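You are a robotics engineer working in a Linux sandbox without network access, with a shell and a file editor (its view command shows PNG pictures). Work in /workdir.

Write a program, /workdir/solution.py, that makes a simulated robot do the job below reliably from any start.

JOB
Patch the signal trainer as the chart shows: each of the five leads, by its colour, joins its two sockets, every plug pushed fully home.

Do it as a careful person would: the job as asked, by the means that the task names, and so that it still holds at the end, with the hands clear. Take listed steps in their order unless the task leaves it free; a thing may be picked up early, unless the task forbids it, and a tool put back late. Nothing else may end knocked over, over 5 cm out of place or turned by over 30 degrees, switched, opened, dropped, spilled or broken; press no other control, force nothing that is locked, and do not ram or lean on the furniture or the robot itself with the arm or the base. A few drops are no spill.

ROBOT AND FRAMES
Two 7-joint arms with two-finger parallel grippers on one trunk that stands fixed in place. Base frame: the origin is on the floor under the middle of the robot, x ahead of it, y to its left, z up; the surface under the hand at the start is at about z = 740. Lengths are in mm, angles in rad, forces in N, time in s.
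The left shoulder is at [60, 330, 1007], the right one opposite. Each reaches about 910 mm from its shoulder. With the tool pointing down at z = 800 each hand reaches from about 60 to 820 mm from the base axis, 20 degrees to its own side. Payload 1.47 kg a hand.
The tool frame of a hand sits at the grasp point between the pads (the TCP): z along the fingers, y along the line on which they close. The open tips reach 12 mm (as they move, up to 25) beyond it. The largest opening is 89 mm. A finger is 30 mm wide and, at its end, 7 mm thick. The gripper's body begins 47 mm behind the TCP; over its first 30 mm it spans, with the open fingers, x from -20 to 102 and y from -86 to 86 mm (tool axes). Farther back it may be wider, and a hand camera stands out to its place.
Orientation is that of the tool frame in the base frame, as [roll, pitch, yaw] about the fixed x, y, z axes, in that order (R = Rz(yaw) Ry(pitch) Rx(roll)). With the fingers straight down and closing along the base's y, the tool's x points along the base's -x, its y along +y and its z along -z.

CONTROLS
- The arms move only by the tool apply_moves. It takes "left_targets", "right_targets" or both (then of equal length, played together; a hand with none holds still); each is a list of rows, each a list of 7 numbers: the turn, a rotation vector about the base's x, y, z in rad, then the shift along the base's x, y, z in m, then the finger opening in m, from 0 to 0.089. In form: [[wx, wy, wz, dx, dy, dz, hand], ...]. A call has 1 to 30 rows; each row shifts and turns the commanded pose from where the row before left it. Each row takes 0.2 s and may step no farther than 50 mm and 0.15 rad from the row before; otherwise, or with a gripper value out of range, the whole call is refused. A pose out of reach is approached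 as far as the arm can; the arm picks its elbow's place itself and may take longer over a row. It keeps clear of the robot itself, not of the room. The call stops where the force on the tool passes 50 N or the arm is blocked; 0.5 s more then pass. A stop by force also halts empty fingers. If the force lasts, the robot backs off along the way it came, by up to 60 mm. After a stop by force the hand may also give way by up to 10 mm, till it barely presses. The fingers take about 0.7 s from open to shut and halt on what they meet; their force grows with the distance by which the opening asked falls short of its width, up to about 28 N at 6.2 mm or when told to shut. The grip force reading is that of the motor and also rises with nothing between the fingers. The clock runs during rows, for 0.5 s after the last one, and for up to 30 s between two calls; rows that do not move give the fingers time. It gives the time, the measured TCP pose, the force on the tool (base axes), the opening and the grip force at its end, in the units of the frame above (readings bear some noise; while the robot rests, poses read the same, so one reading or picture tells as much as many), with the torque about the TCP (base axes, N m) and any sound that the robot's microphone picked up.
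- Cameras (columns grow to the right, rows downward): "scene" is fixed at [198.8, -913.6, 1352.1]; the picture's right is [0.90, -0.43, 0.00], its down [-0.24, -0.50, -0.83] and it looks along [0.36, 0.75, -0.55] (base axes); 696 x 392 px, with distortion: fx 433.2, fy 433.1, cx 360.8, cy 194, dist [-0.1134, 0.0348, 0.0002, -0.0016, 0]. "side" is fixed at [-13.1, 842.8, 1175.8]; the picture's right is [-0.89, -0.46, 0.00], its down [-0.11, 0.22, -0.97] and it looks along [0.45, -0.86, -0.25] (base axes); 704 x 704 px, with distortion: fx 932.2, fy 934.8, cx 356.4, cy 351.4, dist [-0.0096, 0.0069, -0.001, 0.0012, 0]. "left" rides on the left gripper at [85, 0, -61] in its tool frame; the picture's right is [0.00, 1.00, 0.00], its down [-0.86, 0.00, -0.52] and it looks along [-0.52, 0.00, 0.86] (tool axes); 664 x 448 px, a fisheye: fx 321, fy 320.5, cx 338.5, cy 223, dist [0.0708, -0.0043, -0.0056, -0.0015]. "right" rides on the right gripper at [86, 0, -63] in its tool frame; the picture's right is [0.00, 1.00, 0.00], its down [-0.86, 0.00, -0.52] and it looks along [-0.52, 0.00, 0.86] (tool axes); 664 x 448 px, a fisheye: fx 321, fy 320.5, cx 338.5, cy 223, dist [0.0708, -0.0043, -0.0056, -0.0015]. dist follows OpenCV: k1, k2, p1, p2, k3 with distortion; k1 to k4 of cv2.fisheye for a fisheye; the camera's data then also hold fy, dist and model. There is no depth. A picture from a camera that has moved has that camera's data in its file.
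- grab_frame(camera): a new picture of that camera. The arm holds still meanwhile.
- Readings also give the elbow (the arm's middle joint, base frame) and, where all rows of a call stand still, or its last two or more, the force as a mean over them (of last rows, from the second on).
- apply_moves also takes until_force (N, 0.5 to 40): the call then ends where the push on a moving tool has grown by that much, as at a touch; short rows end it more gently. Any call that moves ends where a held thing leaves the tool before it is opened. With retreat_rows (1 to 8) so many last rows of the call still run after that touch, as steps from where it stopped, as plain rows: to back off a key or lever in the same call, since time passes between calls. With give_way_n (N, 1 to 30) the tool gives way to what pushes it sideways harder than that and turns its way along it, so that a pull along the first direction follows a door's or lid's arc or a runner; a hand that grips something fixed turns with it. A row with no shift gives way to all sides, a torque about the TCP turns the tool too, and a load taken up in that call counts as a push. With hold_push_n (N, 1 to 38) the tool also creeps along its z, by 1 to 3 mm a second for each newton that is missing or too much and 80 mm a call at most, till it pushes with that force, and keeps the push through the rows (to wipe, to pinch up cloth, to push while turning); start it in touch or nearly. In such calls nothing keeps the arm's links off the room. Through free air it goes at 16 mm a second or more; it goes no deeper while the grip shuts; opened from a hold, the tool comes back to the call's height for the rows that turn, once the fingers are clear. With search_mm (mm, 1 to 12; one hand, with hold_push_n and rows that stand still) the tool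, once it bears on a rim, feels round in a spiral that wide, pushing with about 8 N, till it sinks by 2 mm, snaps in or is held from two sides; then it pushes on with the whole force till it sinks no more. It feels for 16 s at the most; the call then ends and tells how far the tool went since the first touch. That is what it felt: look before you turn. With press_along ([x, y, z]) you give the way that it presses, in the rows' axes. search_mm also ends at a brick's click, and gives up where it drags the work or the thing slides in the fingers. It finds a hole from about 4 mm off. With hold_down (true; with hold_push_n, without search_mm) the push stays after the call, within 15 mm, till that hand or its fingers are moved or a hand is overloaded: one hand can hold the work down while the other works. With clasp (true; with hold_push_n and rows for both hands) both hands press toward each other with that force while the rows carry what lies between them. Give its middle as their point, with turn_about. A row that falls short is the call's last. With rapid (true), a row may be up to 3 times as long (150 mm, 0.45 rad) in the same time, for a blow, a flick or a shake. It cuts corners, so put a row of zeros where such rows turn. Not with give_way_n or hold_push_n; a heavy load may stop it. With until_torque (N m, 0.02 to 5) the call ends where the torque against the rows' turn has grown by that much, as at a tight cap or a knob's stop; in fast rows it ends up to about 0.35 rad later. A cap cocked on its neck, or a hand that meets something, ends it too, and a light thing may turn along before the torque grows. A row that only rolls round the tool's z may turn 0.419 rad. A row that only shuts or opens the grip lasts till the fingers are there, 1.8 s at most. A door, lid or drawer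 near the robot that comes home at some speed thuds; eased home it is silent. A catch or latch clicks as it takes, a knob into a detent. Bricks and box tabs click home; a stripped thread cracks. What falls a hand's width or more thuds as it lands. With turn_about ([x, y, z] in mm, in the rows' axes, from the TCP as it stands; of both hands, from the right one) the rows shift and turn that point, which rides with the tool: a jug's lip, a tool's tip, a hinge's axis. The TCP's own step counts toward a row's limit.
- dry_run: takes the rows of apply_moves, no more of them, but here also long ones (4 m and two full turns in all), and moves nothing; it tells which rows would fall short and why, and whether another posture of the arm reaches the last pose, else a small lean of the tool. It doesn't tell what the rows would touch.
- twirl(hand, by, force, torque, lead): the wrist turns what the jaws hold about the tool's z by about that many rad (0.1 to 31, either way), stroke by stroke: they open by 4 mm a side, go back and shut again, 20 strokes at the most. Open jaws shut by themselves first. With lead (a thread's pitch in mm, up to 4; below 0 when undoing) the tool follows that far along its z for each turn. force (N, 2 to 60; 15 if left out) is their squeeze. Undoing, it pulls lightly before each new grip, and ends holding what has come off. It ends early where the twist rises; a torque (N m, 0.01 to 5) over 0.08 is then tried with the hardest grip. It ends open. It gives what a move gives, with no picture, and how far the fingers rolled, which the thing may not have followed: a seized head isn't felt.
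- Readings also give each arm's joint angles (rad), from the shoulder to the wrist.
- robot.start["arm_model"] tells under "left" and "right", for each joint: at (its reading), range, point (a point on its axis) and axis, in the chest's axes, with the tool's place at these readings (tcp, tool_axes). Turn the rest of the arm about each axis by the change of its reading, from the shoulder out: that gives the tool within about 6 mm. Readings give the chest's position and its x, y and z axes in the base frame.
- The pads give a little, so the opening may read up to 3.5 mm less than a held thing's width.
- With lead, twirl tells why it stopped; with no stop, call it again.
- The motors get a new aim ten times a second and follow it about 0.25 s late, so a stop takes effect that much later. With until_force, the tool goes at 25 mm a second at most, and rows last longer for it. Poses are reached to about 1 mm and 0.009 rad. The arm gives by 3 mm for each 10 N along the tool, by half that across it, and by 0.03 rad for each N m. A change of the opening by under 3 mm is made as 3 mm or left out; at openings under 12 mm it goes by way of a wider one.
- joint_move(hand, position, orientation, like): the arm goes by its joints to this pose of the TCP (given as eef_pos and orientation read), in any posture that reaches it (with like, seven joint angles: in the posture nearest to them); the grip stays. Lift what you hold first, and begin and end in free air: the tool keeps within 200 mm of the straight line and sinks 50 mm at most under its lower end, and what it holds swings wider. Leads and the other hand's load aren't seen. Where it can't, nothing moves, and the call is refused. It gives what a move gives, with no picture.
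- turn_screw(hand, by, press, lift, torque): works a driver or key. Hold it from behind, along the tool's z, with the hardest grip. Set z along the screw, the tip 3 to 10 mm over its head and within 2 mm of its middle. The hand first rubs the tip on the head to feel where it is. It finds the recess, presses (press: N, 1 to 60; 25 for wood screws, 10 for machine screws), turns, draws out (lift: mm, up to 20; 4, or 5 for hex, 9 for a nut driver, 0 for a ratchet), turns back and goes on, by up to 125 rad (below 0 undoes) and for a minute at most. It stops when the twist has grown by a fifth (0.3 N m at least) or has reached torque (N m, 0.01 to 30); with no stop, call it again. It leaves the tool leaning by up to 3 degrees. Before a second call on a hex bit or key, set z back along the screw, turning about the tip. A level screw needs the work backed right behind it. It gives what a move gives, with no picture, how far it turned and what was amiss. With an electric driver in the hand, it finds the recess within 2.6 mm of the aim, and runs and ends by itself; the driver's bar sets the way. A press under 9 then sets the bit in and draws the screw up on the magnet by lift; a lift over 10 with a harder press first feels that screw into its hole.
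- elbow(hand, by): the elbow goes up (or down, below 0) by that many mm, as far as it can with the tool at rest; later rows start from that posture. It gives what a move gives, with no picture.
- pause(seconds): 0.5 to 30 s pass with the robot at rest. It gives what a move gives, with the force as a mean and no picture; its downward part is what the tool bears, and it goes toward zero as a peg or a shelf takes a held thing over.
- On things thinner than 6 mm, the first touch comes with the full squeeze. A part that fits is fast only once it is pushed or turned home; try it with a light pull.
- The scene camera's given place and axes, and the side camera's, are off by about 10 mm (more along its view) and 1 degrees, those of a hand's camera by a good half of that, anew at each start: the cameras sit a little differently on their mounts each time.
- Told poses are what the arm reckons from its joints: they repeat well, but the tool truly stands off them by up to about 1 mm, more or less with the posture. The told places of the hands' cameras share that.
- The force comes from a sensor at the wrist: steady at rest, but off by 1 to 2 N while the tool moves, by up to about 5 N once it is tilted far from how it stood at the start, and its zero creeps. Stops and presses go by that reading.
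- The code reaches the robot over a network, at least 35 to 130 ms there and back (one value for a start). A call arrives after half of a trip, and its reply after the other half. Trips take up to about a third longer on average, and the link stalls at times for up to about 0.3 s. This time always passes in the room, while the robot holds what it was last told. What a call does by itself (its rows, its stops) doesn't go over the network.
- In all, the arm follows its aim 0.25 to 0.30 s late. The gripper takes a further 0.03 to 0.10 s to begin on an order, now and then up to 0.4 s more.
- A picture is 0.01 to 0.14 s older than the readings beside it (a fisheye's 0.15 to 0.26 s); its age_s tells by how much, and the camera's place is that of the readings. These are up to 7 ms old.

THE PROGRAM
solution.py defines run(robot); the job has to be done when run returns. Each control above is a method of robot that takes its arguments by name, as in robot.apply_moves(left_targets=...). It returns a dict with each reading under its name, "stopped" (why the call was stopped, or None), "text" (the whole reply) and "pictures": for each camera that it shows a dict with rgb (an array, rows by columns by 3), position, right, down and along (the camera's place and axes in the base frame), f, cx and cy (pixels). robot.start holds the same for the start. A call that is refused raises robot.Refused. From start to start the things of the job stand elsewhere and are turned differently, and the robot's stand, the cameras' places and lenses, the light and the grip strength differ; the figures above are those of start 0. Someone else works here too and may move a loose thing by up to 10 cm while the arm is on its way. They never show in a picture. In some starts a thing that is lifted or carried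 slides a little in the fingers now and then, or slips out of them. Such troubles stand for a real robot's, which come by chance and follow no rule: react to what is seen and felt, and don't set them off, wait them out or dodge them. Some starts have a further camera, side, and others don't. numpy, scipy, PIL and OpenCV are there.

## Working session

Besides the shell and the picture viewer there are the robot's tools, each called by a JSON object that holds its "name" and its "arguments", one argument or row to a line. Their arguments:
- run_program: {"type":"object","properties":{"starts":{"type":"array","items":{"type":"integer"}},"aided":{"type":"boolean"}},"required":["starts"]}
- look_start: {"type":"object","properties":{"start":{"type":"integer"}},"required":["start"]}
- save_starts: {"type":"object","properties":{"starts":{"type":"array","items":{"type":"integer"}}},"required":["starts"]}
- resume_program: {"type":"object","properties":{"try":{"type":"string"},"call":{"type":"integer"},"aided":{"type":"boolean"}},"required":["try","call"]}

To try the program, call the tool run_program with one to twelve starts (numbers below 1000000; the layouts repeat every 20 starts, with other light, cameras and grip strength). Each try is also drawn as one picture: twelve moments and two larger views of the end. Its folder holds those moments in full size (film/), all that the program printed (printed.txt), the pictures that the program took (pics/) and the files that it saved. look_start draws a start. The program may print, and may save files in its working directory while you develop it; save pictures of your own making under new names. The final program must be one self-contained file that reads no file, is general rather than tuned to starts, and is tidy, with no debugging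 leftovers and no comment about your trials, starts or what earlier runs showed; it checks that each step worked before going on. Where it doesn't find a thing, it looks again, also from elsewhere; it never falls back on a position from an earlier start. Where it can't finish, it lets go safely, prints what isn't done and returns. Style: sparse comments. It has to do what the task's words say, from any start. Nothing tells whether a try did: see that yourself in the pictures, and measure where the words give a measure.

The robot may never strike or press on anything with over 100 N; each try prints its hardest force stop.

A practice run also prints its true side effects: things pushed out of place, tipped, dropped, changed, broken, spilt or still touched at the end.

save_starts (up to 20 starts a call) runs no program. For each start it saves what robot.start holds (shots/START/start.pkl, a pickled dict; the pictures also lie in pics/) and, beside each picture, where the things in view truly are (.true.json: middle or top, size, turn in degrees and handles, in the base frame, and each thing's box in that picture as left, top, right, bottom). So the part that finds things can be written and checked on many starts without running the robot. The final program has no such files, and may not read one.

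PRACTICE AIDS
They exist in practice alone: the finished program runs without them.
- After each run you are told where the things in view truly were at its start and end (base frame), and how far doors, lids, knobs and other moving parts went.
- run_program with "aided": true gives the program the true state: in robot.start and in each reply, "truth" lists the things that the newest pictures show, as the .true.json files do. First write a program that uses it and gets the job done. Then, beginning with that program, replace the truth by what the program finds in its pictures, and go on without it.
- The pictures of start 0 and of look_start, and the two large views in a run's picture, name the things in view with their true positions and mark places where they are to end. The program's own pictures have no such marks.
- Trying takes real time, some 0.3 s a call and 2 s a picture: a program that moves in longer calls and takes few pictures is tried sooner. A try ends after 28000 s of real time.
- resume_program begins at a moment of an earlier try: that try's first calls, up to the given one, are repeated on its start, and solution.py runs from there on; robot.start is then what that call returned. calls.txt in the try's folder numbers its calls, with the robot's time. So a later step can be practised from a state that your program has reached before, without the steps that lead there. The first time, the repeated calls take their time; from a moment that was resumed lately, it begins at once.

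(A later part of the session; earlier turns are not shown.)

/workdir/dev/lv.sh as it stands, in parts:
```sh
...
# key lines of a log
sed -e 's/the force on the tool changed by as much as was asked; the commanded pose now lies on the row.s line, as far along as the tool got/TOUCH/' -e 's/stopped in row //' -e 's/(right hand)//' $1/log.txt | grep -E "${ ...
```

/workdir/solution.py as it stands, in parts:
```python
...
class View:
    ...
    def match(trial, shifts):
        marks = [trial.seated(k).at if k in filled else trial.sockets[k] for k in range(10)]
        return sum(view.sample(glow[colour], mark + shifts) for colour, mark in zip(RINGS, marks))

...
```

```bash
cd /workdir; grep -nE "^ *(> patch_one|< take|< plan|< free_spot|< aim|> drag|< drag|> haul|< survey|< insert|< line_up|< push_home|> set_down|> inspect)|left the tool" runs/035_start20019/log.txt | cut -c1-230 | head -150
```

```text
22: < survey = None [white[ 333.8 -398.8  747. ]@-86/0.97, green[ 427.4 -406.1  747. ]@-91/0.96, green[429.3 -36.3 747. ]@90/0.95, white[305.  -26.7 747. ]@96/0.94, yellow[372.5 -45.2 747. ]@90/0.94, blue[ 516.3 -449.7  747. ]@-92
24: > patch_one  red[ 505.8 -307.7  747. ]@-91/0.92 7
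26:     < plan = Grip(sq=True,turn=0,lean=4,w=24,z=769.8,held=None)  
30:     < plan = Grip(sq=True,turn=0,lean=4,w=24,z=769.8,held=None)  
31:   < aim = [red[ 505.3 -307.   747. ]@-92/0.94, Grip(sq=True,turn=0,lean=4,w=24,z=769.8,held=None)]  
38:   < take = True Grip(sq=True,turn=0,lean=4,w=24,z=769.8,held=[-7.8  0.  23.3]) 
52:     < line_up = True  
64:     < push_home = None True 
73:   < insert = None  
79: < survey = None [white[304.5 -27.5 747. ]@95/0.97, green[ 426.8 -406.3  747. ]@-91/0.95, green[428.6 -36.3 747. ]@90/0.95, white[ 333.  -399.9  747. ]@-86/0.94, blue[ 515.8 -450.2  747. ]@-91/0.94, red[504.9  14.1 747. ]@67/0.
81: > patch_one  blue[ 515.8 -450.2  747. ]@-91/0.94 8
83:     < plan = Grip(sq=True,turn=0,lean=4,w=24,z=767.3,held=None)  
86:     < plan = Grip(sq=True,turn=0,lean=4,w=24,z=767.3,held=None)  
87:   < aim = [blue[ 515.8 -449.5  747. ]@-92/0.97, Grip(sq=True,turn=0,lean=4,w=24,z=767.3,held=None)]  
94:   < take = True Grip(sq=True,turn=0,lean=4,w=24,z=767.3,held=[-7.7 -0.  22.2]) 
109:     < line_up = True  
123:     < push_home = None True 
132:   < insert = None  
138: < survey = None [white[ 333.2 -399.5  747. ]@-86/0.97, white[304.3 -26.7 747. ]@96/0.96, green[ 426.9 -406.3  747. ]@-90/0.96, green[428.7 -36.1 747. ]@90/0.95, blue[516.  -72.8 747. ]@62/0.95, red[505.   14.1 747. ]@68/0.93,
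140: > patch_one  blue[516.  -72.8 747. ]@62/0.95 2
142:     < plan = Grip(sq=False,turn=0,lean=16,w=22,z=770.1,held=None)  
145:     < plan = Grip(sq=False,turn=0,lean=16,w=22,z=770.1,held=None)  
146:   < aim = [blue[517.4 -72.3 747. ]@62/0.98, Grip(sq=False,turn=0,lean=16,w=22,z=770.1,held=None)]  
154:   < take = True Grip(sq=False,turn=0,lean=16,w=22,z=770.1,held=[-2.5 -0.  24.7]) 
157:   > set_down  Grip(sq=False,turn=0,lean=16,w=22,z=770.1,held=[-2.5 -0.  24.7])
158:     < free_spot = blue[ 493.4 -144.3  747. ]@32/0.00  
172: < survey = None [white[ 333.6 -399.8  747. ]@-85/0.99, green[ 427.3 -406.6  747. ]@-91/0.97, green[429.2 -36.4 747. ]@90/0.95, white[305.1 -27.5 747. ]@95/0.95, red[505.   11.8 747. ]@65/0.93, yellow[372.6 -45.6 747. ]@90/0.9
174: > patch_one  blue[ 504.4 -143.1  747. ]@36/0.76 2
176:     < plan = Grip(sq=True,turn=0,lean=4,w=24,z=767.3,held=None)  
179:     < plan = Grip(sq=True,turn=0,lean=4,w=24,z=767.3,held=None)  
180:   < aim = [blue[ 505.7 -141.8  747. ]@35/0.73, Grip(sq=True,turn=0,lean=4,w=24,z=767.3,held=None)]  
187:   < take = True Grip(sq=True,turn=0,lean=4,w=24,z=767.3,held=[-8.  -0.  20.2]) 
203:     < line_up = True  
230:     < push_home = None False 
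244:       < take = False Grip(sq=True,turn=0,lean=4,w=24.0,z=805.6,held=[-8.3 -0.  20. ]) 
248:   < insert = None  
255: < survey = None [green[ 426.8 -406.2  747. ]@-91/0.98, white[304.7 -27.5 747. ]@95/0.97, white[ 333.3 -399.3  747. ]@-86/0.97, green[428.8 -36.3 747. ]@90/0.95, blue[530.2 -86.3 747. ]@-6/0.93, red[504.3  11.5 747. ]@65/0.92,
257: > patch_one  blue[530.2 -86.3 747. ]@-6/0.93 2
259:     < plan = Grip(sq=True,turn=0,lean=4,w=24,z=767.3,held=None)  
262:     < plan = Grip(sq=True,turn=0,lean=4,w=24,z=767.3,held=None)  
263:   < aim = [blue[530.7 -88.5 747. ]@4/0.93, Grip(sq=True,turn=0,lean=4,w=24,z=767.3,held=None)]  
270:   < take = True Grip(sq=True,turn=0,lean=4,w=24,z=767.3,held=[-8.1  0.  20.7]) 
284:     < line_up = True  
312:     < push_home = None False 
326:       < take = False Grip(sq=True,turn=0,lean=4,w=24.0,z=805.6,held=[-7.2 -0.  20.5]) 
330:   < insert = None  
336: < survey = None [green[ 427.1 -406.4  747. ]@-91/0.97, white[ 333.4 -399.6  747. ]@-86/0.97, white[305. -27. 747.]@95/0.96, green[429.1 -36.6 747. ]@90/0.95, blue[528.1 -83.4 747. ]@-5/0.95, yellow[372.5 -45.6 747. ]@90/0.92,
338: > patch_one  blue[528.1 -83.4 747. ]@-5/0.95 2
340:     < plan = Grip(sq=True,turn=0,lean=4,w=24,z=769.8,held=None)  
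343:     < plan = Grip(sq=True,turn=0,lean=4,w=24,z=767.3,held=None)  
344:   < aim = [blue[528.5 -85.  747. ]@6/0.92, Grip(sq=True,turn=0,lean=4,w=24,z=767.3,held=None)]  
351:   < take = True Grip(sq=True,turn=0,lean=4,w=24,z=767.3,held=[-7.8  0.  21. ]) 
367:     < line_up = True  
393:     < push_home = None False 
407:       < take = False Grip(sq=True,turn=0,lean=4,w=24.0,z=805.6,held=[-6.7  0.  19.9]) 
411:   < insert = None  
417: < survey = None [white[304.9 -27.7 747. ]@95/0.97, white[ 333.2 -399.8  747. ]@-86/0.97, green[ 427.  -406.3  747. ]@-91/0.97, green[428.8 -36.5 747. ]@90/0.94, yellow[372.3 -45.8 747. ]@90/0.92, red[503.8  10.3 747. ]@63/0.9
419: > patch_one  green[ 427.  -406.3  747. ]@-91/0.97 9
421:     < plan = Grip(sq=True,turn=0,lean=4,w=24,z=767.3,held=None)  
424:     < plan = Grip(sq=True,turn=0,lean=4,w=24,z=767.3,held=None)  
425:   < aim = [green[ 426.8 -406.   747. ]@-91/0.98, Grip(sq=True,turn=0,lean=4,w=24,z=767.3,held=None)]  
432:   < take = True Grip(sq=True,turn=0,lean=4,w=24,z=767.3,held=[-8.4 -0.  21. ]) 
448:     < line_up = True  
463:     < push_home = None True 
472:   < insert = None  
479: < survey = None [white[ 333.5 -399.5  747. ]@-86/0.97, white[305.  -27.6 747. ]@95/0.96, green[432.2 -61.8 747. ]@87/0.96, yellow[372.6 -45.6 747. ]@90/0.94, blue[527.2 -82.8 747. ]@-8/0.93, red[504.4  10.5 747. ]@63/0.90, ye
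481: > patch_one  green[432.2 -61.8 747. ]@87/0.96 6
483:     < plan = Grip(sq=True,turn=0,lean=4,w=24,z=767.3,held=None)  
487:     < plan = Grip(sq=True,turn=0,lean=4,w=20,z=767.3,held=None)  
488:   < aim = [green[432.4 -61.4 747. ]@87/0.98, Grip(sq=True,turn=0,lean=4,w=20,z=767.3,held=None)]  
495:   < take = True Grip(sq=True,turn=0,lean=4,w=20,z=767.3,held=[-8.8  0.  20.9]) 
511:     < line_up = True  
523:     < push_home = None True 
532:   < insert = None  
539: < survey = None [white[ 333.4 -399.1  747. ]@-85/0.96, white[304.3 -27.  747. ]@96/0.95, yellow[ 373.1 -415.2  747. ]@-90/0.92, yellow[372.3 -45.3 747. ]@90/0.91, red[504.   10.6 747. ]@63/0.87, blue[529.1 -87.3 747. ]@-6/0.8
541: > patch_one  yellow[ 373.1 -415.2  747. ]@-90/0.92 5
543:     < plan = Grip(sq=True,turn=0,lean=4,w=24,z=767.3,held=None)  
547:     < plan = Grip(sq=True,turn=0,lean=4,w=24,z=767.3,held=None)  
548:   < aim = [yellow[ 372.9 -415.1  747. ]@-90/0.95, Grip(sq=True,turn=0,lean=4,w=24,z=767.3,held=None)]  
555:   < take = True Grip(sq=True,turn=0,lean=4,w=24,z=767.3,held=[-8.5  0.  20.9]) 
569:     < line_up = True  
582:     < push_home = None True 
591:   < insert = None  
597: < survey = None [white[304.6 -27.1 747. ]@95/0.96, white[ 332.9 -399.6  747. ]@-87/0.95, blue[530.9 -88.1 747. ]@-4/0.94, red[503.9  10.5 747. ]@63/0.92, yellow[373.8 -47.9 747. ]@65/0.92] 
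599: > patch_one  white[ 332.9 -399.6  747. ]@-87/0.95 11
601:     < plan = Grip(sq=True,turn=0,lean=4,w=24,z=767.3,held=None)  
604:     < plan = Grip(sq=True,turn=0,lean=4,w=24,z=767.3,held=None)  
605:   < aim = [white[ 333.3 -399.3  747. ]@-86/0.99, Grip(sq=True,turn=0,lean=4,w=24,z=767.3,held=None)]  
612:   < take = True Grip(sq=True,turn=0,lean=4,w=24,z=767.3,held=[-8.5 -0.  20.3]) 
628:     < line_up = True  
639:     < push_home = None True 
648:   < insert = None  
655: < survey = None [blue[531.7 -88.  747. ]@-5/0.93, red[504.8  10.6 747. ]@63/0.91, yellow[374.7 -47.6 747. ]@65/0.91, white[ 345.4 -152.   747. ]@115/0.87] 
657: > patch_one  white[ 345.4 -152.   747. ]@115/0.87 10
659:     < plan = Grip(sq=True,turn=0,lean=4,w=24,z=769.8,held=None)  
663:     < plan = Grip(sq=True,turn=0,lean=4,w=24,z=769.8,held=None)  
664:   < aim = [white[ 344.9 -151.1  747. ]@115/0.90, Grip(sq=True,turn=0,lean=4,w=24,z=769.8,held=None)]  
671:   < take = True Grip(sq=True,turn=0,lean=4,w=24,z=769.8,held=[-7.5 -0.  23.4]) 
687:     < line_up = True  
702:     < push_home = None True 
711:   < insert = None  
717: < survey = None [yellow[374.2 -48.  747. ]@66/0.91, red[504.5  10.8 747. ]@63/0.89, blue[529.6 -87.4 747. ]@-6/0.83] 
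719: > patch_one  red[504.5  10.8 747. ]@63/0.89 1
721:     < plan = Grip(sq=False,turn=0,lean=13,w=22,z=769.3,held=None)  
724:     < plan = Grip(sq=False,turn=0,lean=13,w=22,z=769.3,held=None)  
725:   < aim = [red[504.8  11.1 747. ]@62/0.97, Grip(sq=False,turn=0,lean=13,w=22,z=769.3,held=None)]  
732:   < take = True Grip(sq=False,turn=0,lean=13,w=22,z=769.3,held=[-2. -0. 22.]) 
735:   > set_down  Grip(sq=False,turn=0,lean=13,w=22,z=769.3,held=[-2. -0. 22.])
736:     < free_spot = red[464.8   3.1 747. ]@62/0.00  
749: < survey = None [yellow[375.6 -47.5 747. ]@66/0.91, red[465.4   2.3 747. ]@64/0.89, blue[530.7 -87.9 747. ]@-6/0.85] 
751: > patch_one  red[465.4   2.3 747. ]@64/0.89 1
753:     < plan = Grip(sq=True,turn=0,lean=4,w=24,z=769.8,held=None)  
756:     < plan = Grip(sq=True,turn=0,lean=4,w=24,z=767.3,held=None)  
757:   < aim = [red[463.9   2.5 747. ]@64/0.98, Grip(sq=True,turn=0,lean=4,w=24,z=767.3,held=None)]  
764:   < take = True Grip(sq=True,turn=0,lean=4,w=24,z=767.3,held=[-7.9  0.  20.7]) 
781:     < line_up = True  
797:     < push_home = None True 
806:   < insert = None  
812: < survey = None [yellow[373.7 -47.8 747. ]@67/0.92, blue[530.9 -87.8 747. ]@-4/0.92] 
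814: > patch_one  yellow[373.7 -47.8 747. ]@67/0.92 4
816:     < plan = Grip(sq=True,turn=0,lean=4,w=24,z=767.3,held=None)  
819:     < plan = Grip(sq=True,turn=0,lean=4,w=24,z=767.3,held=None)  
820:   < aim = [yellow[374.7 -47.  747. ]@66/0.96, Grip(sq=True,turn=0,lean=4,w=24,z=767.3,held=None)]  
827:   < take = True Grip(sq=True,turn=0,lean=4,w=24,z=767.3,held=[-8.2  0.  20.9]) 
843:     < line_up = True  
858:     < push_home = None True 
867:   < insert = None  
877: < survey = None [blue[531.3 -89.1 747. ]@3/0.89] 
879: > patch_one  blue[531.3 -89.1 747. ]@3/0.89 2
881:     < plan = Grip(sq=True,turn=0,lean=4,w=24,z=769.8,held=None)  
884:     < plan = Grip(sq=True,turn=0,lean=4,w=24,z=769.8,held=None)  
885:   < aim = [blue[530.4 -88.6 747. ]@2/0.93, Grip(sq=True,turn=0,lean=4,w=24,z=769.8,held=None)]  
893:   < take = True Grip(sq=True,turn=0,lean=4,w=24,z=769.8,held=[-7.8  0.  28. ]) 
909:     < line_up = True  
915:     > set_down  Grip(sq=True,turn=0,lean=4,w=24,z=769.8,held=[-7.8  0.  28. ])
916:       < free_spot = blue[434.4 -72.6 747. ]@2/0.00  
931:   < insert = None  
937: < survey = None [blue[533.3 -92.5 747. ]@-2/0.92] 
939: > patch_one  blue[533.3 -92.5 747. ]@-2/0.92 2
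941:     < plan = Grip(sq=True,turn=0,lean=4,w=24,z=769.8,held=None)  
944:     < plan = Grip(sq=True,turn=0,lean=4,w=24,z=769.8,held=None)  
945:   < aim = [blue[534.2 -93.8 747. ]@7/0.86, Grip(sq=True,turn=0,lean=4,w=24,z=769.8,held=None)]  
952:   < take = True Grip(sq=True,turn=0,lean=4,w=24,z=769.8,held=[-8.2 -0.  22.5]) 
966:     < line_up = True  
999:     < push_home = None False 
1013:       < take = False Grip(sq=True,turn=0,lean=4,w=24.0,z=805.6,held=[-7.5 -0.  19.5]) 
1017:   < insert = None  
1023: < survey = None [blue[522.  -80.9 747. ]@7/0.88] 
1025: > patch_one  blue[522.  -80.9 747. ]@7/0.88 2
1027:     < plan = Grip(sq=True,turn=0,lean=4,w=24,z=769.8,held=None)  
```

View /workdir/runs/035_start20019/film.png

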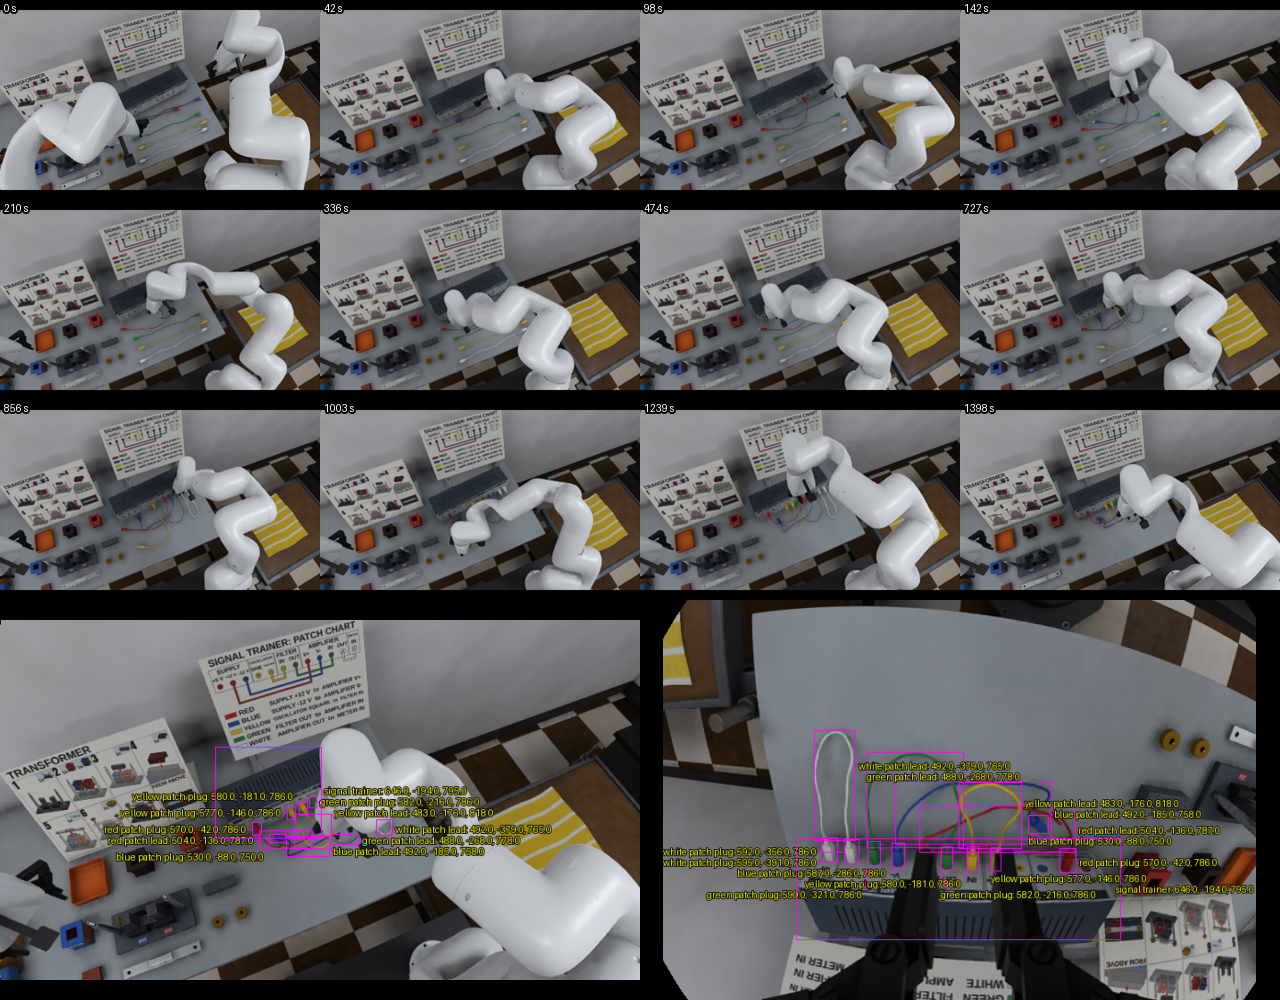

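```bash
cd /workdir; sed -n 140,256p runs/035_start20019/log.txt | sed "s/{'until_force': \([0-9.]*\)}/u\1/; s/stopped in row/S/; s/(right hand): //; s/the force on the tool changed by as much as was asked.*/touch/; s/^ *//" | cut -c1-170; cat dev/lg.py | head -50
```

```text
> patch_one  blue[516.  -72.8 747. ]@62/0.95 2
> aim  blue[516.  -72.8 747. ]@62/0.95
< plan = Grip(sq=False,turn=0,lean=16,w=22,z=770.1,held=None)  
#80 t148 r n13 [475.1 -64.2 885.4] F [-0.2 -0.2 -0.5] w 21.1 J [ 2.4 -1.7 -3. ]  
#81 PIC 19 aim
< plan = Grip(sq=False,turn=0,lean=16,w=22,z=770.1,held=None)  
< aim = [blue[517.4 -72.3 747. ]@62/0.98, Grip(sq=False,turn=0,lean=16,w=22,z=770.1,held=None)]  
> take  Grip(sq=False,turn=0,lean=16,w=22,z=770.1,held=None)
#82 t149 r n3 [477.  -64.1 884.3] F [-0.3 -0.4 -0. ] w 21.1 J [ 2.5 -1.7 -3. ]  
#83 t154 r n4 [505.6 -71.4 785.8] F [-0.1 -0.4  0. ] w 21.1 J [ 2.7 -2.1 -2.8] u6 
#84 t155 r n1 [505.8 -71.4 786. ] F [-0.3 -0.4  0. ] w 21.1 J [ 2.7 -2.1 -2.8] u6 
#85 t157 r n8 [508.7 -72.  769.8] F [-0.1 -0.5  0.1] w 21.1 J [ 2.7 -2.1 -2.8] u2.5 S 8 touch
#86 t158 r n2 [508.4 -72.2 770.8] F [ 0.1 -0.4 -0.2] w 21.1 J [ 2.7 -2.1 -2.8]  
#87 t160 r n3 [508.4 -72.2 770.8] F [-0.1 -0.4 -0.2] w 15.7 J [ 2.7 -2.1 -2.8]  
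< take = True Grip(sq=False,turn=0,lean=16,w=22,z=770.1,held=[-2.5 -0.  24.7]) 
#88 t163 r n2 [491.5 -67.9 829.5] F [-0.2 -0.8 -0.5] w 15.7 J [ 2.6 -1.9 -2.8] u6 
#89 t166 r n2 [ 495.7 -101.5  885.6] F [-0.7  0.1 -0.8] w 15.7 J [ 2.3 -1.7 -3. ] u6 
> set_down  Grip(sq=False,turn=0,lean=16,w=22,z=770.1,held=[-2.5 -0.  24.7])
< free_spot = blue[ 493.4 -144.3  747. ]@32/0.00  
#90 t167 r n1 [ 495.9 -101.7  885.3] F [-0.1 -0.2 -0.4] w 15.7 J [ 2.3 -1.7 -3. ] u6 
#91 t170 r n8 [ 490.  -146.3  885.2] F [ 0.1 -0.3 -0.3] w 15.7 J [ 2.1 -1.6 -2.8] u6 
#92 t174 r n3 [ 488.1 -148.3  792.1] F [-0.3 -0.4 -0.1] w 15.7 J [ 2.4 -1.9 -2.7] u6 
#93 t176 r n10 [ 490.1 -146.5  772.6] F [ 0.3 -0.5  0.4] w 15.7 J [ 2.4 -2.  -2.6] u2.5 S 9 touch
< set_down = None  
#94 t178 r n3 [ 490.1 -146.5  772.6] F [ 0.1 -0.4  0. ] w 24.3 J [ 2.4 -2.  -2.6]  
#95 t183 r n3 [ 482.7 -151.3  885.2] F [ 0.  -0.1 -0.7] w 24.3 J [ 2.1 -1.6 -2.8] u6 
< patch_one = None  
> survey 
#96 t185 r n8 [ 454.8 -217.6 1039.8] F [-0.3 -0.6 -0.1] w 24.3 J [ 1.9 -1.4 -2.6]  
#97 PIC 20 survey
#98 t188 r n0 [ 455.5 -217.2 1039.6] F [ 0.3 -0.4 -0.6] w 24.3 J [ 0.4 -0.1 -3. ] {'hand': 'right'} 
< track_panel = [0, 1, 2, 3, 6, 9, 10, 11, 5] [ 578.9 -202.9  785.6] 7.53  
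< survey = None [white[ 333.6 -399.8  747. ]@-85/0.99, green[ 427.3 -406.6  747. ]@-91/0.97, green[429.2 -36.4 747. ]@90/0.95, white[305.1 -27.5 747. ]@95/0.95, red[505. 
< choose = [blue[ 504.4 -143.1  747. ]@36/0.76, 2]  
> patch_one  blue[ 504.4 -143.1  747. ]@36/0.76 2
> aim  blue[ 504.4 -143.1  747. ]@36/0.76
< plan = Grip(sq=True,turn=0,lean=4,w=24,z=767.3,held=None)  
#99 t193 r n9 [ 489.3 -154.   884.4] F [ 0.1 -0.1 -0.2] w 24.3 J [ 2.1 -1.4 -2.6]  
#100 PIC 21 aim
< plan = Grip(sq=True,turn=0,lean=4,w=24,z=767.3,held=None)  
< aim = [blue[ 505.7 -141.8  747. ]@35/0.73, Grip(sq=True,turn=0,lean=4,w=24,z=767.3,held=None)]  
> take  Grip(sq=True,turn=0,lean=4,w=24,z=767.3,held=None)
#101 t194 r n3 [ 491.4 -151.5  886. ] F [ 0.  -0.2 -0.3] w 24.3 J [ 2.1 -1.5 -2.6]  
#102 t199 r n4 [ 496.2 -148.1  783. ] F [ 0.1 -0.1  0.1] w 24.3 J [ 2.2 -1.7 -2.5] u6 
#103 t200 r n1 [ 497.6 -147.8  782.8] F [-0.3 -0.2 -0.5] w 24.3 J [ 2.2 -1.7 -2.5] u6 
#104 t202 r n8 [ 498.  -147.1  767.9] F [ 0.  -0.4 -0.3] w 24.3 J [ 2.3 -1.7 -2.5] u2.5 
#105 t204 r n3 [ 497.9 -147.1  768. ] F [-0.1 -0.4  0.1] w 17.3 J [ 2.3 -1.7 -2.5]  
< take = True Grip(sq=True,turn=0,lean=4,w=24,z=767.3,held=[-8.  -0.  20.2]) 
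#106 t207 r n2 [ 494.6 -149.7  830.1] F [ 0.1 -0.4 -0.4] w 17.3 J [ 2.2 -1.6 -2.6] u6 
#107 t210 r n2 [ 498.7 -181.4  883.7] F [ 0.1 -0.1 -0.8] w 17.3 J [ 2.1 -1.4 -2.7] u6 
> insert  Grip(sq=True,turn=0,lean=4,w=24,z=767.3,held=[-8.  -0.  20.2]) 2
> line_up  Grip(sq=True,turn=0,lean=4,w=24,z=767.3,held=[-8.  -0.  20.2]) 2
#108 t215 r n6 [503.2 -89.2 886. ] F [ 0.  -0.3 -0.4] w 17.3 J [ 2.4 -1.6 -2.1] u6 
#109 PIC 22 line_up
#110 t219 r n6 [502.7 -89.9 805.3] F [ 0.2 -0.4 -0.6] w 17.3 J [ 2.5 -1.7 -2. ] u6 
#111 PIC 23 line_up
< track_panel = [5, 6, 7, 0, 2, 4, 9] [ 580.1 -202.5  785.6] 7.35  
#112 t221 r n4 [519.5 -86.7 805.4] F [ 0.1 -0.2 -0.5] w 17.3 J [ 2.5 -1.8 -2. ] u6 
#113 PIC 24 line_up
< track_panel = [5, 6, 7, 0, 1, 2, 3, 4] [ 580.1 -202.4  785.6] 7.34  
#114 t222 r n2 [523.3 -86.3 805.3] F [ 0.2 -0.5 -0.4] w 17.3 J [ 2.5 -1.8 -2. ]  
#115 t223 r n2 [523.  -86.3 806.3] F [-0.1 -0.2 -0.8] w 17.3 J [ 2.5 -1.8 -2. ]  
#116 t224 r n2 [524.4 -85.7 805.1] F [-0.2 -0.2 -0.6] w 17.3 J [ 2.5 -1.8 -2. ]  
< line_up = True  
> enter  Grip(sq=True,turn=0,lean=4,w=24,z=767.3,held=[-8.  -0.  20.2])
#117 t226 r n8 [529.8 -84.1 805.4] F [-0.3 -0.5 -0.7] w 17.3 J [ 2.5 -1.8 -2.1] u7 S 8 touch
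#118 t243 r n3 [533.4 -85.1 812. ] F [-7.6 -1.2  0.4] w 17.3 J [ 2.5 -1.8 -2.1] {'hold_push_n': 9, 'search_mm': 5} the right tool went since the first touch: [3.3, -1.1, 
< enter = True  
> push_home  Grip(sq=True,turn=0,lean=4,w=24,z=767.3,held=[-8.  -0.  20.2]) [-0.2 -0.2 -0.6]
#119 t244 r n4 [533.5 -85.  812.2] F [-12.9  -5.7   4.5] w 17.3 J [ 2.5 -1.8 -2.1]  
#120 t246 r n7 [533.7 -85.  812.3] F [-13.2  -3.1   2.3] w 17.3 J [ 2.5 -1.8 -2.1]  
#121 t248 r n7 [533.8 -84.9 812.4] F [-14.9  -3.1   2.7] w 17.3 J [ 2.5 -1.8 -2.1]  
#122 t250 r n7 [533.9 -85.1 812.5] F [-14.3  -2.6   1. ] w 17.3 J [ 2.5 -1.8 -2.1]  
#123 t252 r n7 [533.9 -85.  812.5] F [-16.   -2.5   1.2] w 17.3 J [ 2.5 -1.8 -2.1]  
#124 t254 r n7 [533.9 -85.  812.6] F [-16.8  -2.1  -0.1] w 17.3 J [ 2.5 -1.8 -2.1]  
#125 t256 r n7 [534.  -85.  812.5] F [-18.2  -3.3   0.6] w 17.3 J [ 2.5 -1.8 -2.1]  
#126 t258 r n7 [534.1 -84.7 812.6] F [-20.1  -3.5   0.8] w 17.3 J [ 2.5 -1.8 -2.1]  
#127 t260 r n7 [534.7 -84.8 812.9] F [-19.6  -3.3   0.7] w 16.8 J [ 2.5 -1.8 -2.1]  
#128 t262 r n7 [535.8 -84.9 813.3] F [-18.9  -2.7   0.2] w 16.0 J [ 2.5 -1.8 -2.1]  
#129 t264 r n7 [536.6 -84.6 814. ] F [-19.6  -3.3   1.9] w 14.7 J [ 2.5 -1.8 -2.1]  
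#130 t266 r n7 [536.9 -84.5 814.1] F [-19.   -3.3   0.7] w 14.4 J [ 2.5 -1.8 -2.1]  
#131 t268 r n7 [536.9 -84.6 814.1] F [-20.4  -3.2   0.8] w 14.4 J [ 2.5 -1.8 -2.1]  
#132 t270 r n7 [537.  -84.5 814.1] F [-21.6  -3.8   1.7] w 14.4 J [ 2.5 -1.8 -2.1]  
#133 t272 r n7 [537.2 -84.6 814. ] F [-22.6  -3.5   0.3] w 14.4 J [ 2.5 -1.8 -2.1]  
#134 t274 r n7 [537.4 -84.6 814.1] F [-23.   -3.6   0.5] w 14.4 J [ 2.6 -1.8 -2.1]  
#135 t276 r n7 [537.4 -84.6 814.1] F [-24.3  -3.6   0.7] w 14.4 J [ 2.6 -1.8 -2.1]  
#136 t278 r n7 [537.7 -84.5 814.2] F [-24.7  -3.6   0.2] w 14.4 J [ 2.6 -1.8 -2.1]  
#137 t280 r n7 [538.2 -84.3 814.4] F [-25.8  -3.2  -0.2] w 14.4 J [ 2.6 -1.8 -2.1]  
#138 t282 r n7 [538.7 -84.2 815. ] F [-26.4  -4.2   1. ] w 14.4 J [ 2.6 -1.8 -2.1]  
#139 t283 r n2 [538.1 -84.1 814.2] F [-9.7 -2.2  2.6] w 14.4 J [ 2.5 -1.8 -2.1]  
< push_home = None False 
#140 t285 r n3 [538.1 -84.1 814.2] F [-0.2 -0.3 -0.4] w 24.3 J [ 2.5 -1.8 -2.1]  
#141 t288 r n2 [538.2 -85.7 884.7] F [-0.1 -0.2 -0.7] w 24.3 J [ 2.5 -1.7 -2.2] u6 
> secure  2 False
#142 t289 r n2 [538.2 -85.5 884.6] F [-0.1 -0.1 -0.6] w 24.3 J [ 2.5 -1.7 -2.2]  
#143 PIC 25 secure
< track_panel = [0, 4, 5, 6, 7, 8, 1, 3, 9, 10] [ 580.1 -202.5  785.6] 7.34  
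< standing_proud 2 = None  
> take  Grip(sq=True,turn=0,lean=4,w=24.0,z=805.6,held=None)
#144 t291 r n3 [537.6 -84.6 884.7] F [ 0.1 -0.  -0.5] w 24.3 J [ 2.5 -1.7 -2.1]  
#145 t294 r n3 [540.9 -83.9 821.5] F [ 0.1  0.1 -0.4] w 24.3 J [ 2.5 -1.8 -2.1] u6 
#146 t295 r n1 [541.8 -84.4 821.7] F [ 0.1 -0.2 -0.1] w 24.3 J [ 2.5 -1.8 -2.1] u6 
#147 t297 r n8 [542.4 -83.7 805.3] F [-0.2 -0.1 -0.2] w 24.3 J [ 2.6 -1.8 -2.1] u2.5 
#148 t299 r n3 [542.2 -83.6 805.4] F [ 0.1 -0.1 -0.3] w 0.0 J [ 2.6 -1.8 -2.1]  
< take = False Grip(sq=True,turn=0,lean=4,w=24.0,z=805.6,held=[-8.3 -0.  20. ]) 
#149 t300 r n3 [542.2 -83.6 805.4] F [ 0.2 -0.1 -0.3] w 24.0 J [ 2.6 -1.8 -2.1]  
#150 t304 r n2 [536.2 -84.3 885. ] F [-0.3 -0.4 -0.6] w 24.0 J [ 2.5 -1.7 -2.1] u6 
< secure = None  
< insert = None  
< patch_one = None  
> survey 
#151 t306 r n8 [ 455.8 -218.  1040.2] F [-0.1 -0.6 -0.2] w 24.0 J [ 2.1 -1.3 -2.3]  
#152 PIC 26 survey
#153 t308 r n0 [ 456.7 -218.  1039.9] F [ 0.2 -0.5 -0.3] w 24.0 J [ 0.7 -0.4 -3. ] {'hand': 'right'} 
< track_panel = [0, 1, 2, 6, 9, 10, 11, 3, 5] [ 578.5 -202.4  785.6] 7.44  
< survey = None [green[ 426.8 -406.2  747. ]@-91/0.98, white[304.7 -27.5 747. ]@95/0.97, white[ 333.3 -399.3  747. ]@-86/0.97, green[428.8 -36.3 747. ]@90/0.95, blue[530.
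< choose = [blue[530.2 -86.3 747. ]@-6/0.93, 2]  
import sys,pickle; sys.path.insert(0,'/workdir/dev')
from main import *
import main
np.set_printoptions(precision=1,suppress=True,legacy='1.25',linewidth=200)
def load(run): return pickle.load(open(f'/workdir/runs/{run}/log.pkl','rb'))
def view(e):
    p=dict(e['pic']); p['rgb']=cv2.imdecode(p['rgb'],1); return View(p,e['mount'])
def things(e,name):
    t=e['truth']; t=t['things'] if isinstance(t,dict) else (t or [])
    return [np.array(x['centre']) for x in t if x['name']==name]
def tile(ims,cols,out='/workdir/view/a.png'):
    ims=list(ims)
    while len(ims)%cols: ims.append(ims[0]*0)
    cv2.imwrite(out,np.vstack([np.hstack(ims[i:i+cols]) for i in range(0,len(ims),cols)])[...,::-1])
def prep(rgb,label,crop=None,sc=1,gamma=.8):
    im=rgb[::-1,::-1]
    if crop: im=im[crop[1]:crop[3],crop[0]:crop[2]]
    im=cv2.resize(np.ascontiguousarray(im),None,fx=sc,fy=sc,interpolation=cv2.INTER_CUBIC if sc>1 else cv2.INTER_AREA)
    im=(255*(im/255)**gamma).astype(np.uint8); cv2.putText(im,label,(4,14),0,.5,(255,255,0),1); return im
if __name__=='__main__':
    # lg.py cols scale crop|- run:i,j,k ...
    cols,sc=int(sys.argv[1]),float(sys.argv[2]); crop=None if sys.argv[3]=='-' else list(map(int,sys.argv[3].split(','))); ims=[]
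    for a in sys.argv[4:]:
        run,ids=a.split(':'); L=load(run)
        ids=[i for i,e in enumerate(L) if e['tag']==ids] if ids[0].isalpha() else map(int,ids.split(','))
        ims+=[prep(cv2.imdecode(L[i]['pic']['rgb'],1),f"{run[-2:]} {i} {L[i]['tag']} #{L[i]['call']}",crop,sc) for i in ids]
    tile(ims,cols)
```

```bash
cd /workdir; grep -nE "PIC" runs/035_start20019/log.txt | sed -n 22,44p | tr -s ' ' | tr '\n' ';'; python3 dev/lg.py 3 1.3 170,20,490,320 035_start20019:19,21,22,23,24,25,27,29,30,34,36,37
```

```text
178: #100 PIC 21 aim;193: #109 PIC 22 line_up;195: #111 PIC 23 line_up;198: #113 PIC 24 line_up;235: #143 PIC 25 secure;252: #152 PIC 26 survey;261: #155 PIC 27 aim;276: #164 PIC 28 line_up;278: #166 PIC 29 line_up;281: #168 PIC 30 line_up;317: #197 PIC 31 secure;334: #206 PIC 32 survey;342: #208 PIC 33 aim;357: #217 PIC 34 line_up;359: #219 PIC 35 line_up;362: #221 PIC 36 line_up;398: #250 PIC 37 secure;415: #259 PIC 38 survey;423: #261 PIC 39 aim;438: #270 PIC 40 line_up;440: #272 PIC 41 line_up;443: #274 PIC 42 line_up;468: #292 PIC 43 secure;
```

View /workdir/view/a.png

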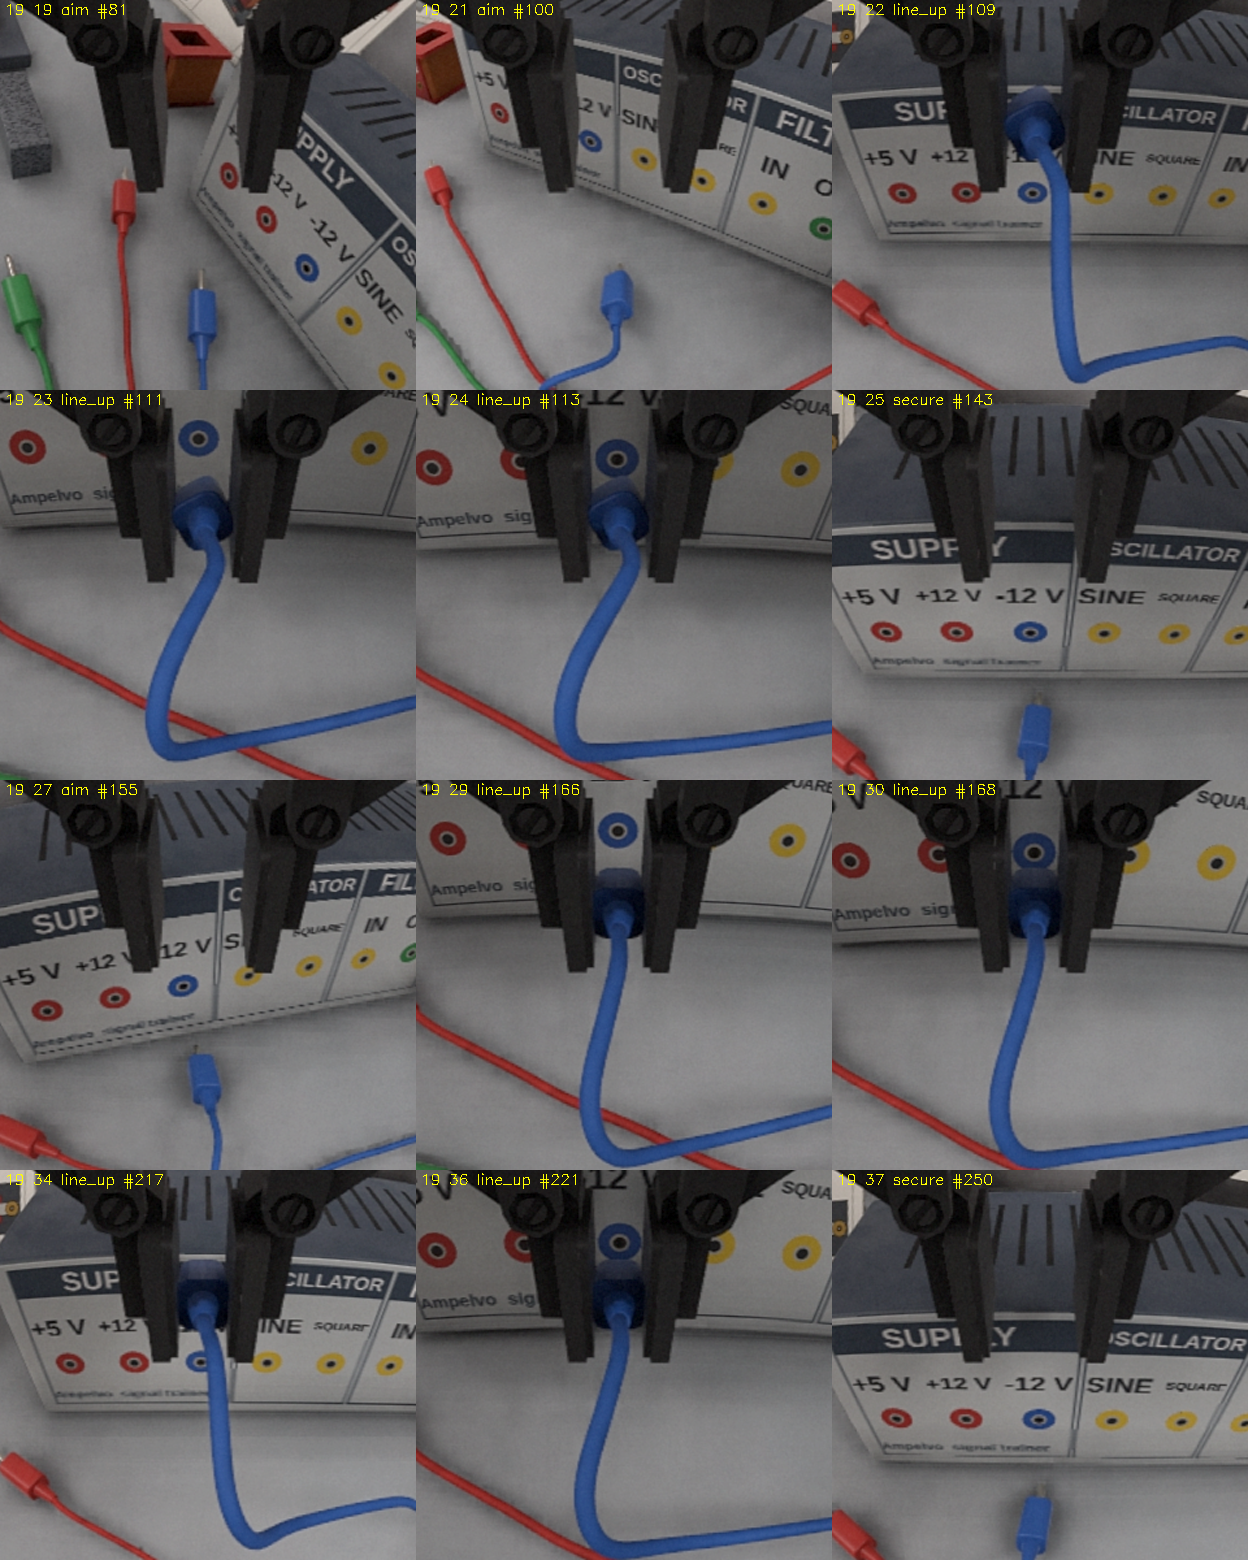

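```bash
cd /workdir; grep -l "def pose_in_hand" runs/*/solution.py | sed 's/runs.//; s/_start.*//' | uniq | tr '\n' ' '; echo; ls runs/*/log.pkl | sed 's/runs.//; s/_start.*//' | uniq -c | tr '\n' ' '; echo
cat > dev/ins.py <<'EOF'
import re,sys,glob
def inserts(run):
    L=open(f'/workdir/runs/{run}/log.txt').read().split('\n'); out=[]; cur=None; w=None; score=None
    for l in L:
        s=l.strip()
        m=re.match(r'< aim = \[(\w+)\[.*?\]@-?\d+/([\d.]+)',s)
        if m: colour,score=m[1],float(m[2])
        if s.startswith('> insert'): cur=dict(run=run,colour=colour,score=score,pics=[],search=None,snap=None,k=s.split()[-1],w=None,head=s)
        if cur is None: continue
        m=re.match(r'#\d+ PIC (\d+) line_up',s)
        if m: cur['pics'].append(int(m[1]))
        m=re.search(r' w ([\d.]+) J',s)
        if m and cur['w'] is None: cur['w']=float(m[1])
        m=re.search(r'first touch: \[([^\]]*)\]',s)
        if m: cur['search']=[float(x) for x in m[1].split(',')]
        if s.startswith('< push_home') and cur['snap'] is None: cur['snap']='True' in s
        if s.startswith('< insert'): out.append(cur); cur=None
    return out
if __name__=='__main__':
    A=[x for f in sorted(glob.glob('/workdir/runs/0[23]*/log.pkl')) if f.split('/')[-2]>='022' for x in inserts(f.split('/')[-2])]
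    print(len(A), sum(bool(a['search']) for a in A), sum(not a['snap'] for a in A))
    for a in A:
        if a['search'] or not a['snap']: print(a['run'],a['colour'],a['k'],a['score'],a['w'],a['pics'],a['search'],a['snap'])
EOF
python3 dev/ins.py
```

```text
      1 003       3 004       1 006       1 007       1 008       1 009       1 010       4 011       8 012       6 013       1 014       6 015       1 016       1 017       1 018       1 019       1 020       1 021      12 022       1 023       1 024       8 025       1 026       1 027      12 028       8 029      12 030       3 031       8 035 Traceback (most recent call last):
  File "/workdir/dev/ins.py", line 20, in <module>
    A=[x for f in sorted(glob.glob('/workdir/runs/0[23]*/log.pkl')) if f.split('/')[-2]>='022' for x in inserts(f.split('/')[-2])]
                                                                                                        ~~~~~~~^^^^^^^^^^^^^^^^^^
  File "/workdir/dev/ins.py", line 8, in inserts
    if s.startswith('> insert'): cur=dict(run=run,colour=colour,score=score,pics=[],search=None,snap=None,k=s.split()[-1],w=None,head=s)
                                                         ^^^^^^
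UnboundLocalError: cannot access local variable 'colour' where it is not associated with a value
```

```bash
cd /workdir; sed -i 's/w=None; score=None/w=None; score=colour=None/' dev/ins.py; python3 dev/ins.py
```

```text
637 63 13
022_start224 red 7 0.95 14.3 [10, 11] [5.8, -0.5, 0.7] True
022_start224 white 11 0.98 14.3 [50, 51] None False
022_start224 white 10 0.98 14.3 [56, 57] [10.6, -0.5, 1.2] True
022_start226 red 7 0.91 14.3 [30, 31] [5.4, -1.0, 0.4] True
022_start228 red 1 0.98 14.4 [17, 18] [5.5, 0.1, 0.7] True
022_start231 red 1 0.97 14.4 [16, 17] [4.5, -0.7, 1.2] True
025_start240 red 7 0.96 14.4 [22, 23, 24] [11.1, 1.6, 1.6] True
025_start240 yellow 4 0.93 14.4 [52, 53, 54] [11.6, 1.7, 1.8] True
025_start243 blue 8 0.98 14.4 [24, 25, 26] [5.1, 0.1, 0.4] True
025_start243 white 11 0.99 14.4 [60, 61, 62] [5.6, 0.4, 0.4] True
025_start253 red 1 0.94 14.4 [16, 17, 18] [13.2, -2.3, -2.7] True
025_start253 green 9 0.99 14.4 [36, 37, 38] [9.6, 0.0, 0.6] True
025_start253 yellow 4 0.93 14.4 [54, 55, 56] [5.5, 0.1, 0.3] True
025_start256 blue 8 0.96 14.4 [8, 9, 10] [10.8, 0.1, 2.3] True
025_start258 red 1 0.97 14.4 [18, 19, 20] [5.9, 0.5, 1.5] True
025_start259 green 9 0.97 14.4 [41, 42, 43] [11.6, 1.9, 2.3] True
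025_start259 green 6 0.89 15.2 [] None None
025_start259 yellow 5 0.95 14.4 [58, 59, 60] [6.3, 1.2, 0.6] True
025_start259 white 11 0.98 14.4 [70, 71, 72] [11.1, 1.9, 1.9] True
028_start260 red 7 0.97 14.4 [22, 23, 24] [10.5, 0.9, 1.6] True
028_start260 green 9 0.98 14.4 [34, 35, 36] [10.9, 1.7, 1.6] True
028_start260 yellow 5 0.94 14.4 [46, 47, 48] [11.0, 0.9, 2.0] True
028_start263 red 1 0.99 14.8 [22, 23, 24] [3.8, 0.7, 0.0] True
028_start263 yellow 5 0.94 14.4 [60, 61, 62] [5.3, 0.5, 0.5] True
028_start264 green 6 0.97 14.4 [40, 41, 42] [11.9, -1.3, 1.7] True
028_start266 red 1 0.97 14.8 [43, 44, 45] [10.2, -1.7, 1.5] True
028_start269 red 7 0.96 14.4 [8, 9, 10] [5.8, -1.2, 0.2] True
028_start269 yellow 5 0.96 14.4 [44, 45, 46] [13.3, -3.0, 0.0] True
028_start271 red 1 0.95 14.3 [73, 74, 75] [3.9, -1.0, 4.6] False
028_start278 green 9 0.95 14.3 [57, 58, 59] [5.6, 0.3, 0.6] True
028_start279 white 10 0.99 14.4 [87, 88, 89] None None
029_start283 red 7 0.91 14.4 [8, 9, 10] [4.9, 0.6, 0.4] True
029_start283 yellow 4 0.93 14.4 [52, 53, 54] [4.7, 0.4, 0.1] True
029_start291 red 1 0.97 14.3 [21, 22, 23] [4.5, -0.8, 1.8] True
029_start293 green 9 0.96 14.3 [16, 17, 18] [5.3, -1.0, 5.1] True
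029_start296 blue 2 0.97 14.3 [79, 80, 81] [4.0, 0.5, -0.6] True
029_start298 yellow 5 0.95 14.4 [24, 25, 26] [11.0, 0.4, 1.2] True
029_start299 red 1 0.6 17.3 [26, 27, 28] [5.6, 0.9, 1.6] True
029_start299 blue 2 0.94 14.7 [35, 36, 37] [6.0, 0.7, 1.7] True
030_start281 blue 2 0.99 14.4 [27, 28, 29] [6.9, 0.7, 0.5] True
030_start284 blue 8 0.96 14.4 [23, 24, 25] [10.1, -0.9, 1.5] True
030_start284 yellow 5 0.92 14.4 [47, 48, 49] [11.7, 2.1, 2.7] True
030_start285 red 1 0.98 14.3 [28, 29, 30] [5.2, 0.5, -0.3] True
030_start285 green 6 0.99 14.3 [40, 41, 42] None False
030_start288 red 7 0.96 14.7 [10, 11, 12] [5.4, -0.1, 0.4] True
030_start288 blue 8 0.96 14.4 [16, 17, 18] [5.7, 0.0, 0.5] True
030_start289 yellow 4 0.92 14.3 [38, 39, 40] [2.9, -0.2, 0.8] True
030_start292 red 1 0.95 14.4 [18, 19, 20] None None
030_start292 red 1 0.97 14.4 [23, 24, 25] [4.7, 1.1, 0.0] True
030_start292 yellow 4 0.94 14.8 [59, 60, 61] None False
030_start297 blue 8 0.97 14.3 [8, 9, 10] [12.4, -1.2, 1.2] True
030_start297 green 9 0.98 14.3 [32, 33, 34] [10.2, -0.9, 1.5] True
030_start297 yellow 4 0.96 14.3 [50, 51, 52] [5.7, -1.1, 0.7] True
030_start316 yellow 4 0.93 14.4 [54, 55, 56] [7.1, 0.2, 2.8] True
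030_start316 white 10 0.99 14.4 [66, 67, 68] [13.8, -5.7, 0.6] True
031_start285 green 9 0.98 14.3 [36, 37, 38] [10.9, -0.4, 1.4] True
031_start285 yellow 4 0.95 14.3 [54, 55, 56] [9.9, -0.9, 2.3] True
031_start292 green 9 0.96 14.4 [36, 37, 38] [10.2, 0.3, 1.5] True
031_start316 blue 2 0.97 14.4 [16, 17, 18] [14.2, -1.7, -1.8] True
035_start20009 green 9 0.97 14.5 [20, 21, 22] [10.2, 0.7, 1.4] True
035_start20011 red 7 0.95 14.8 [11, 12, 13] [10.1, -0.6, 1.4] True
035_start20011 red 1 0.95 14.4 [19, 20, 21] [5.1, -0.9, 3.8] True
035_start20019 blue 2 0.73 17.3 [22, 23, 24] [3.3, -1.1, 6.6] False
035_start20019 blue 2 0.93 14.4 [28, 29, 30] [3.7, -1.6, 7.0] False
035_start20019 blue 2 0.92 14.4 [34, 35, 36] [3.4, 0.2, 7.0] False
035_start20019 green 9 0.98 14.4 [40, 41, 42] [11.3, 1.4, 1.5] True
035_start20019 blue 2 0.93 14.4 [85, 86, 87] [7.2, 1.1, 1.0] None
035_start20019 blue 2 0.86 14.4 [90, 91, 92] None False
035_start20019 blue 2 0.8 14.4 [96, 97, 98] [3.7, -1.1, 6.7] False
035_start20020 yellow 5 0.94 14.5 [34, 35, 36] [6.3, 0.6, 1.7] True
```

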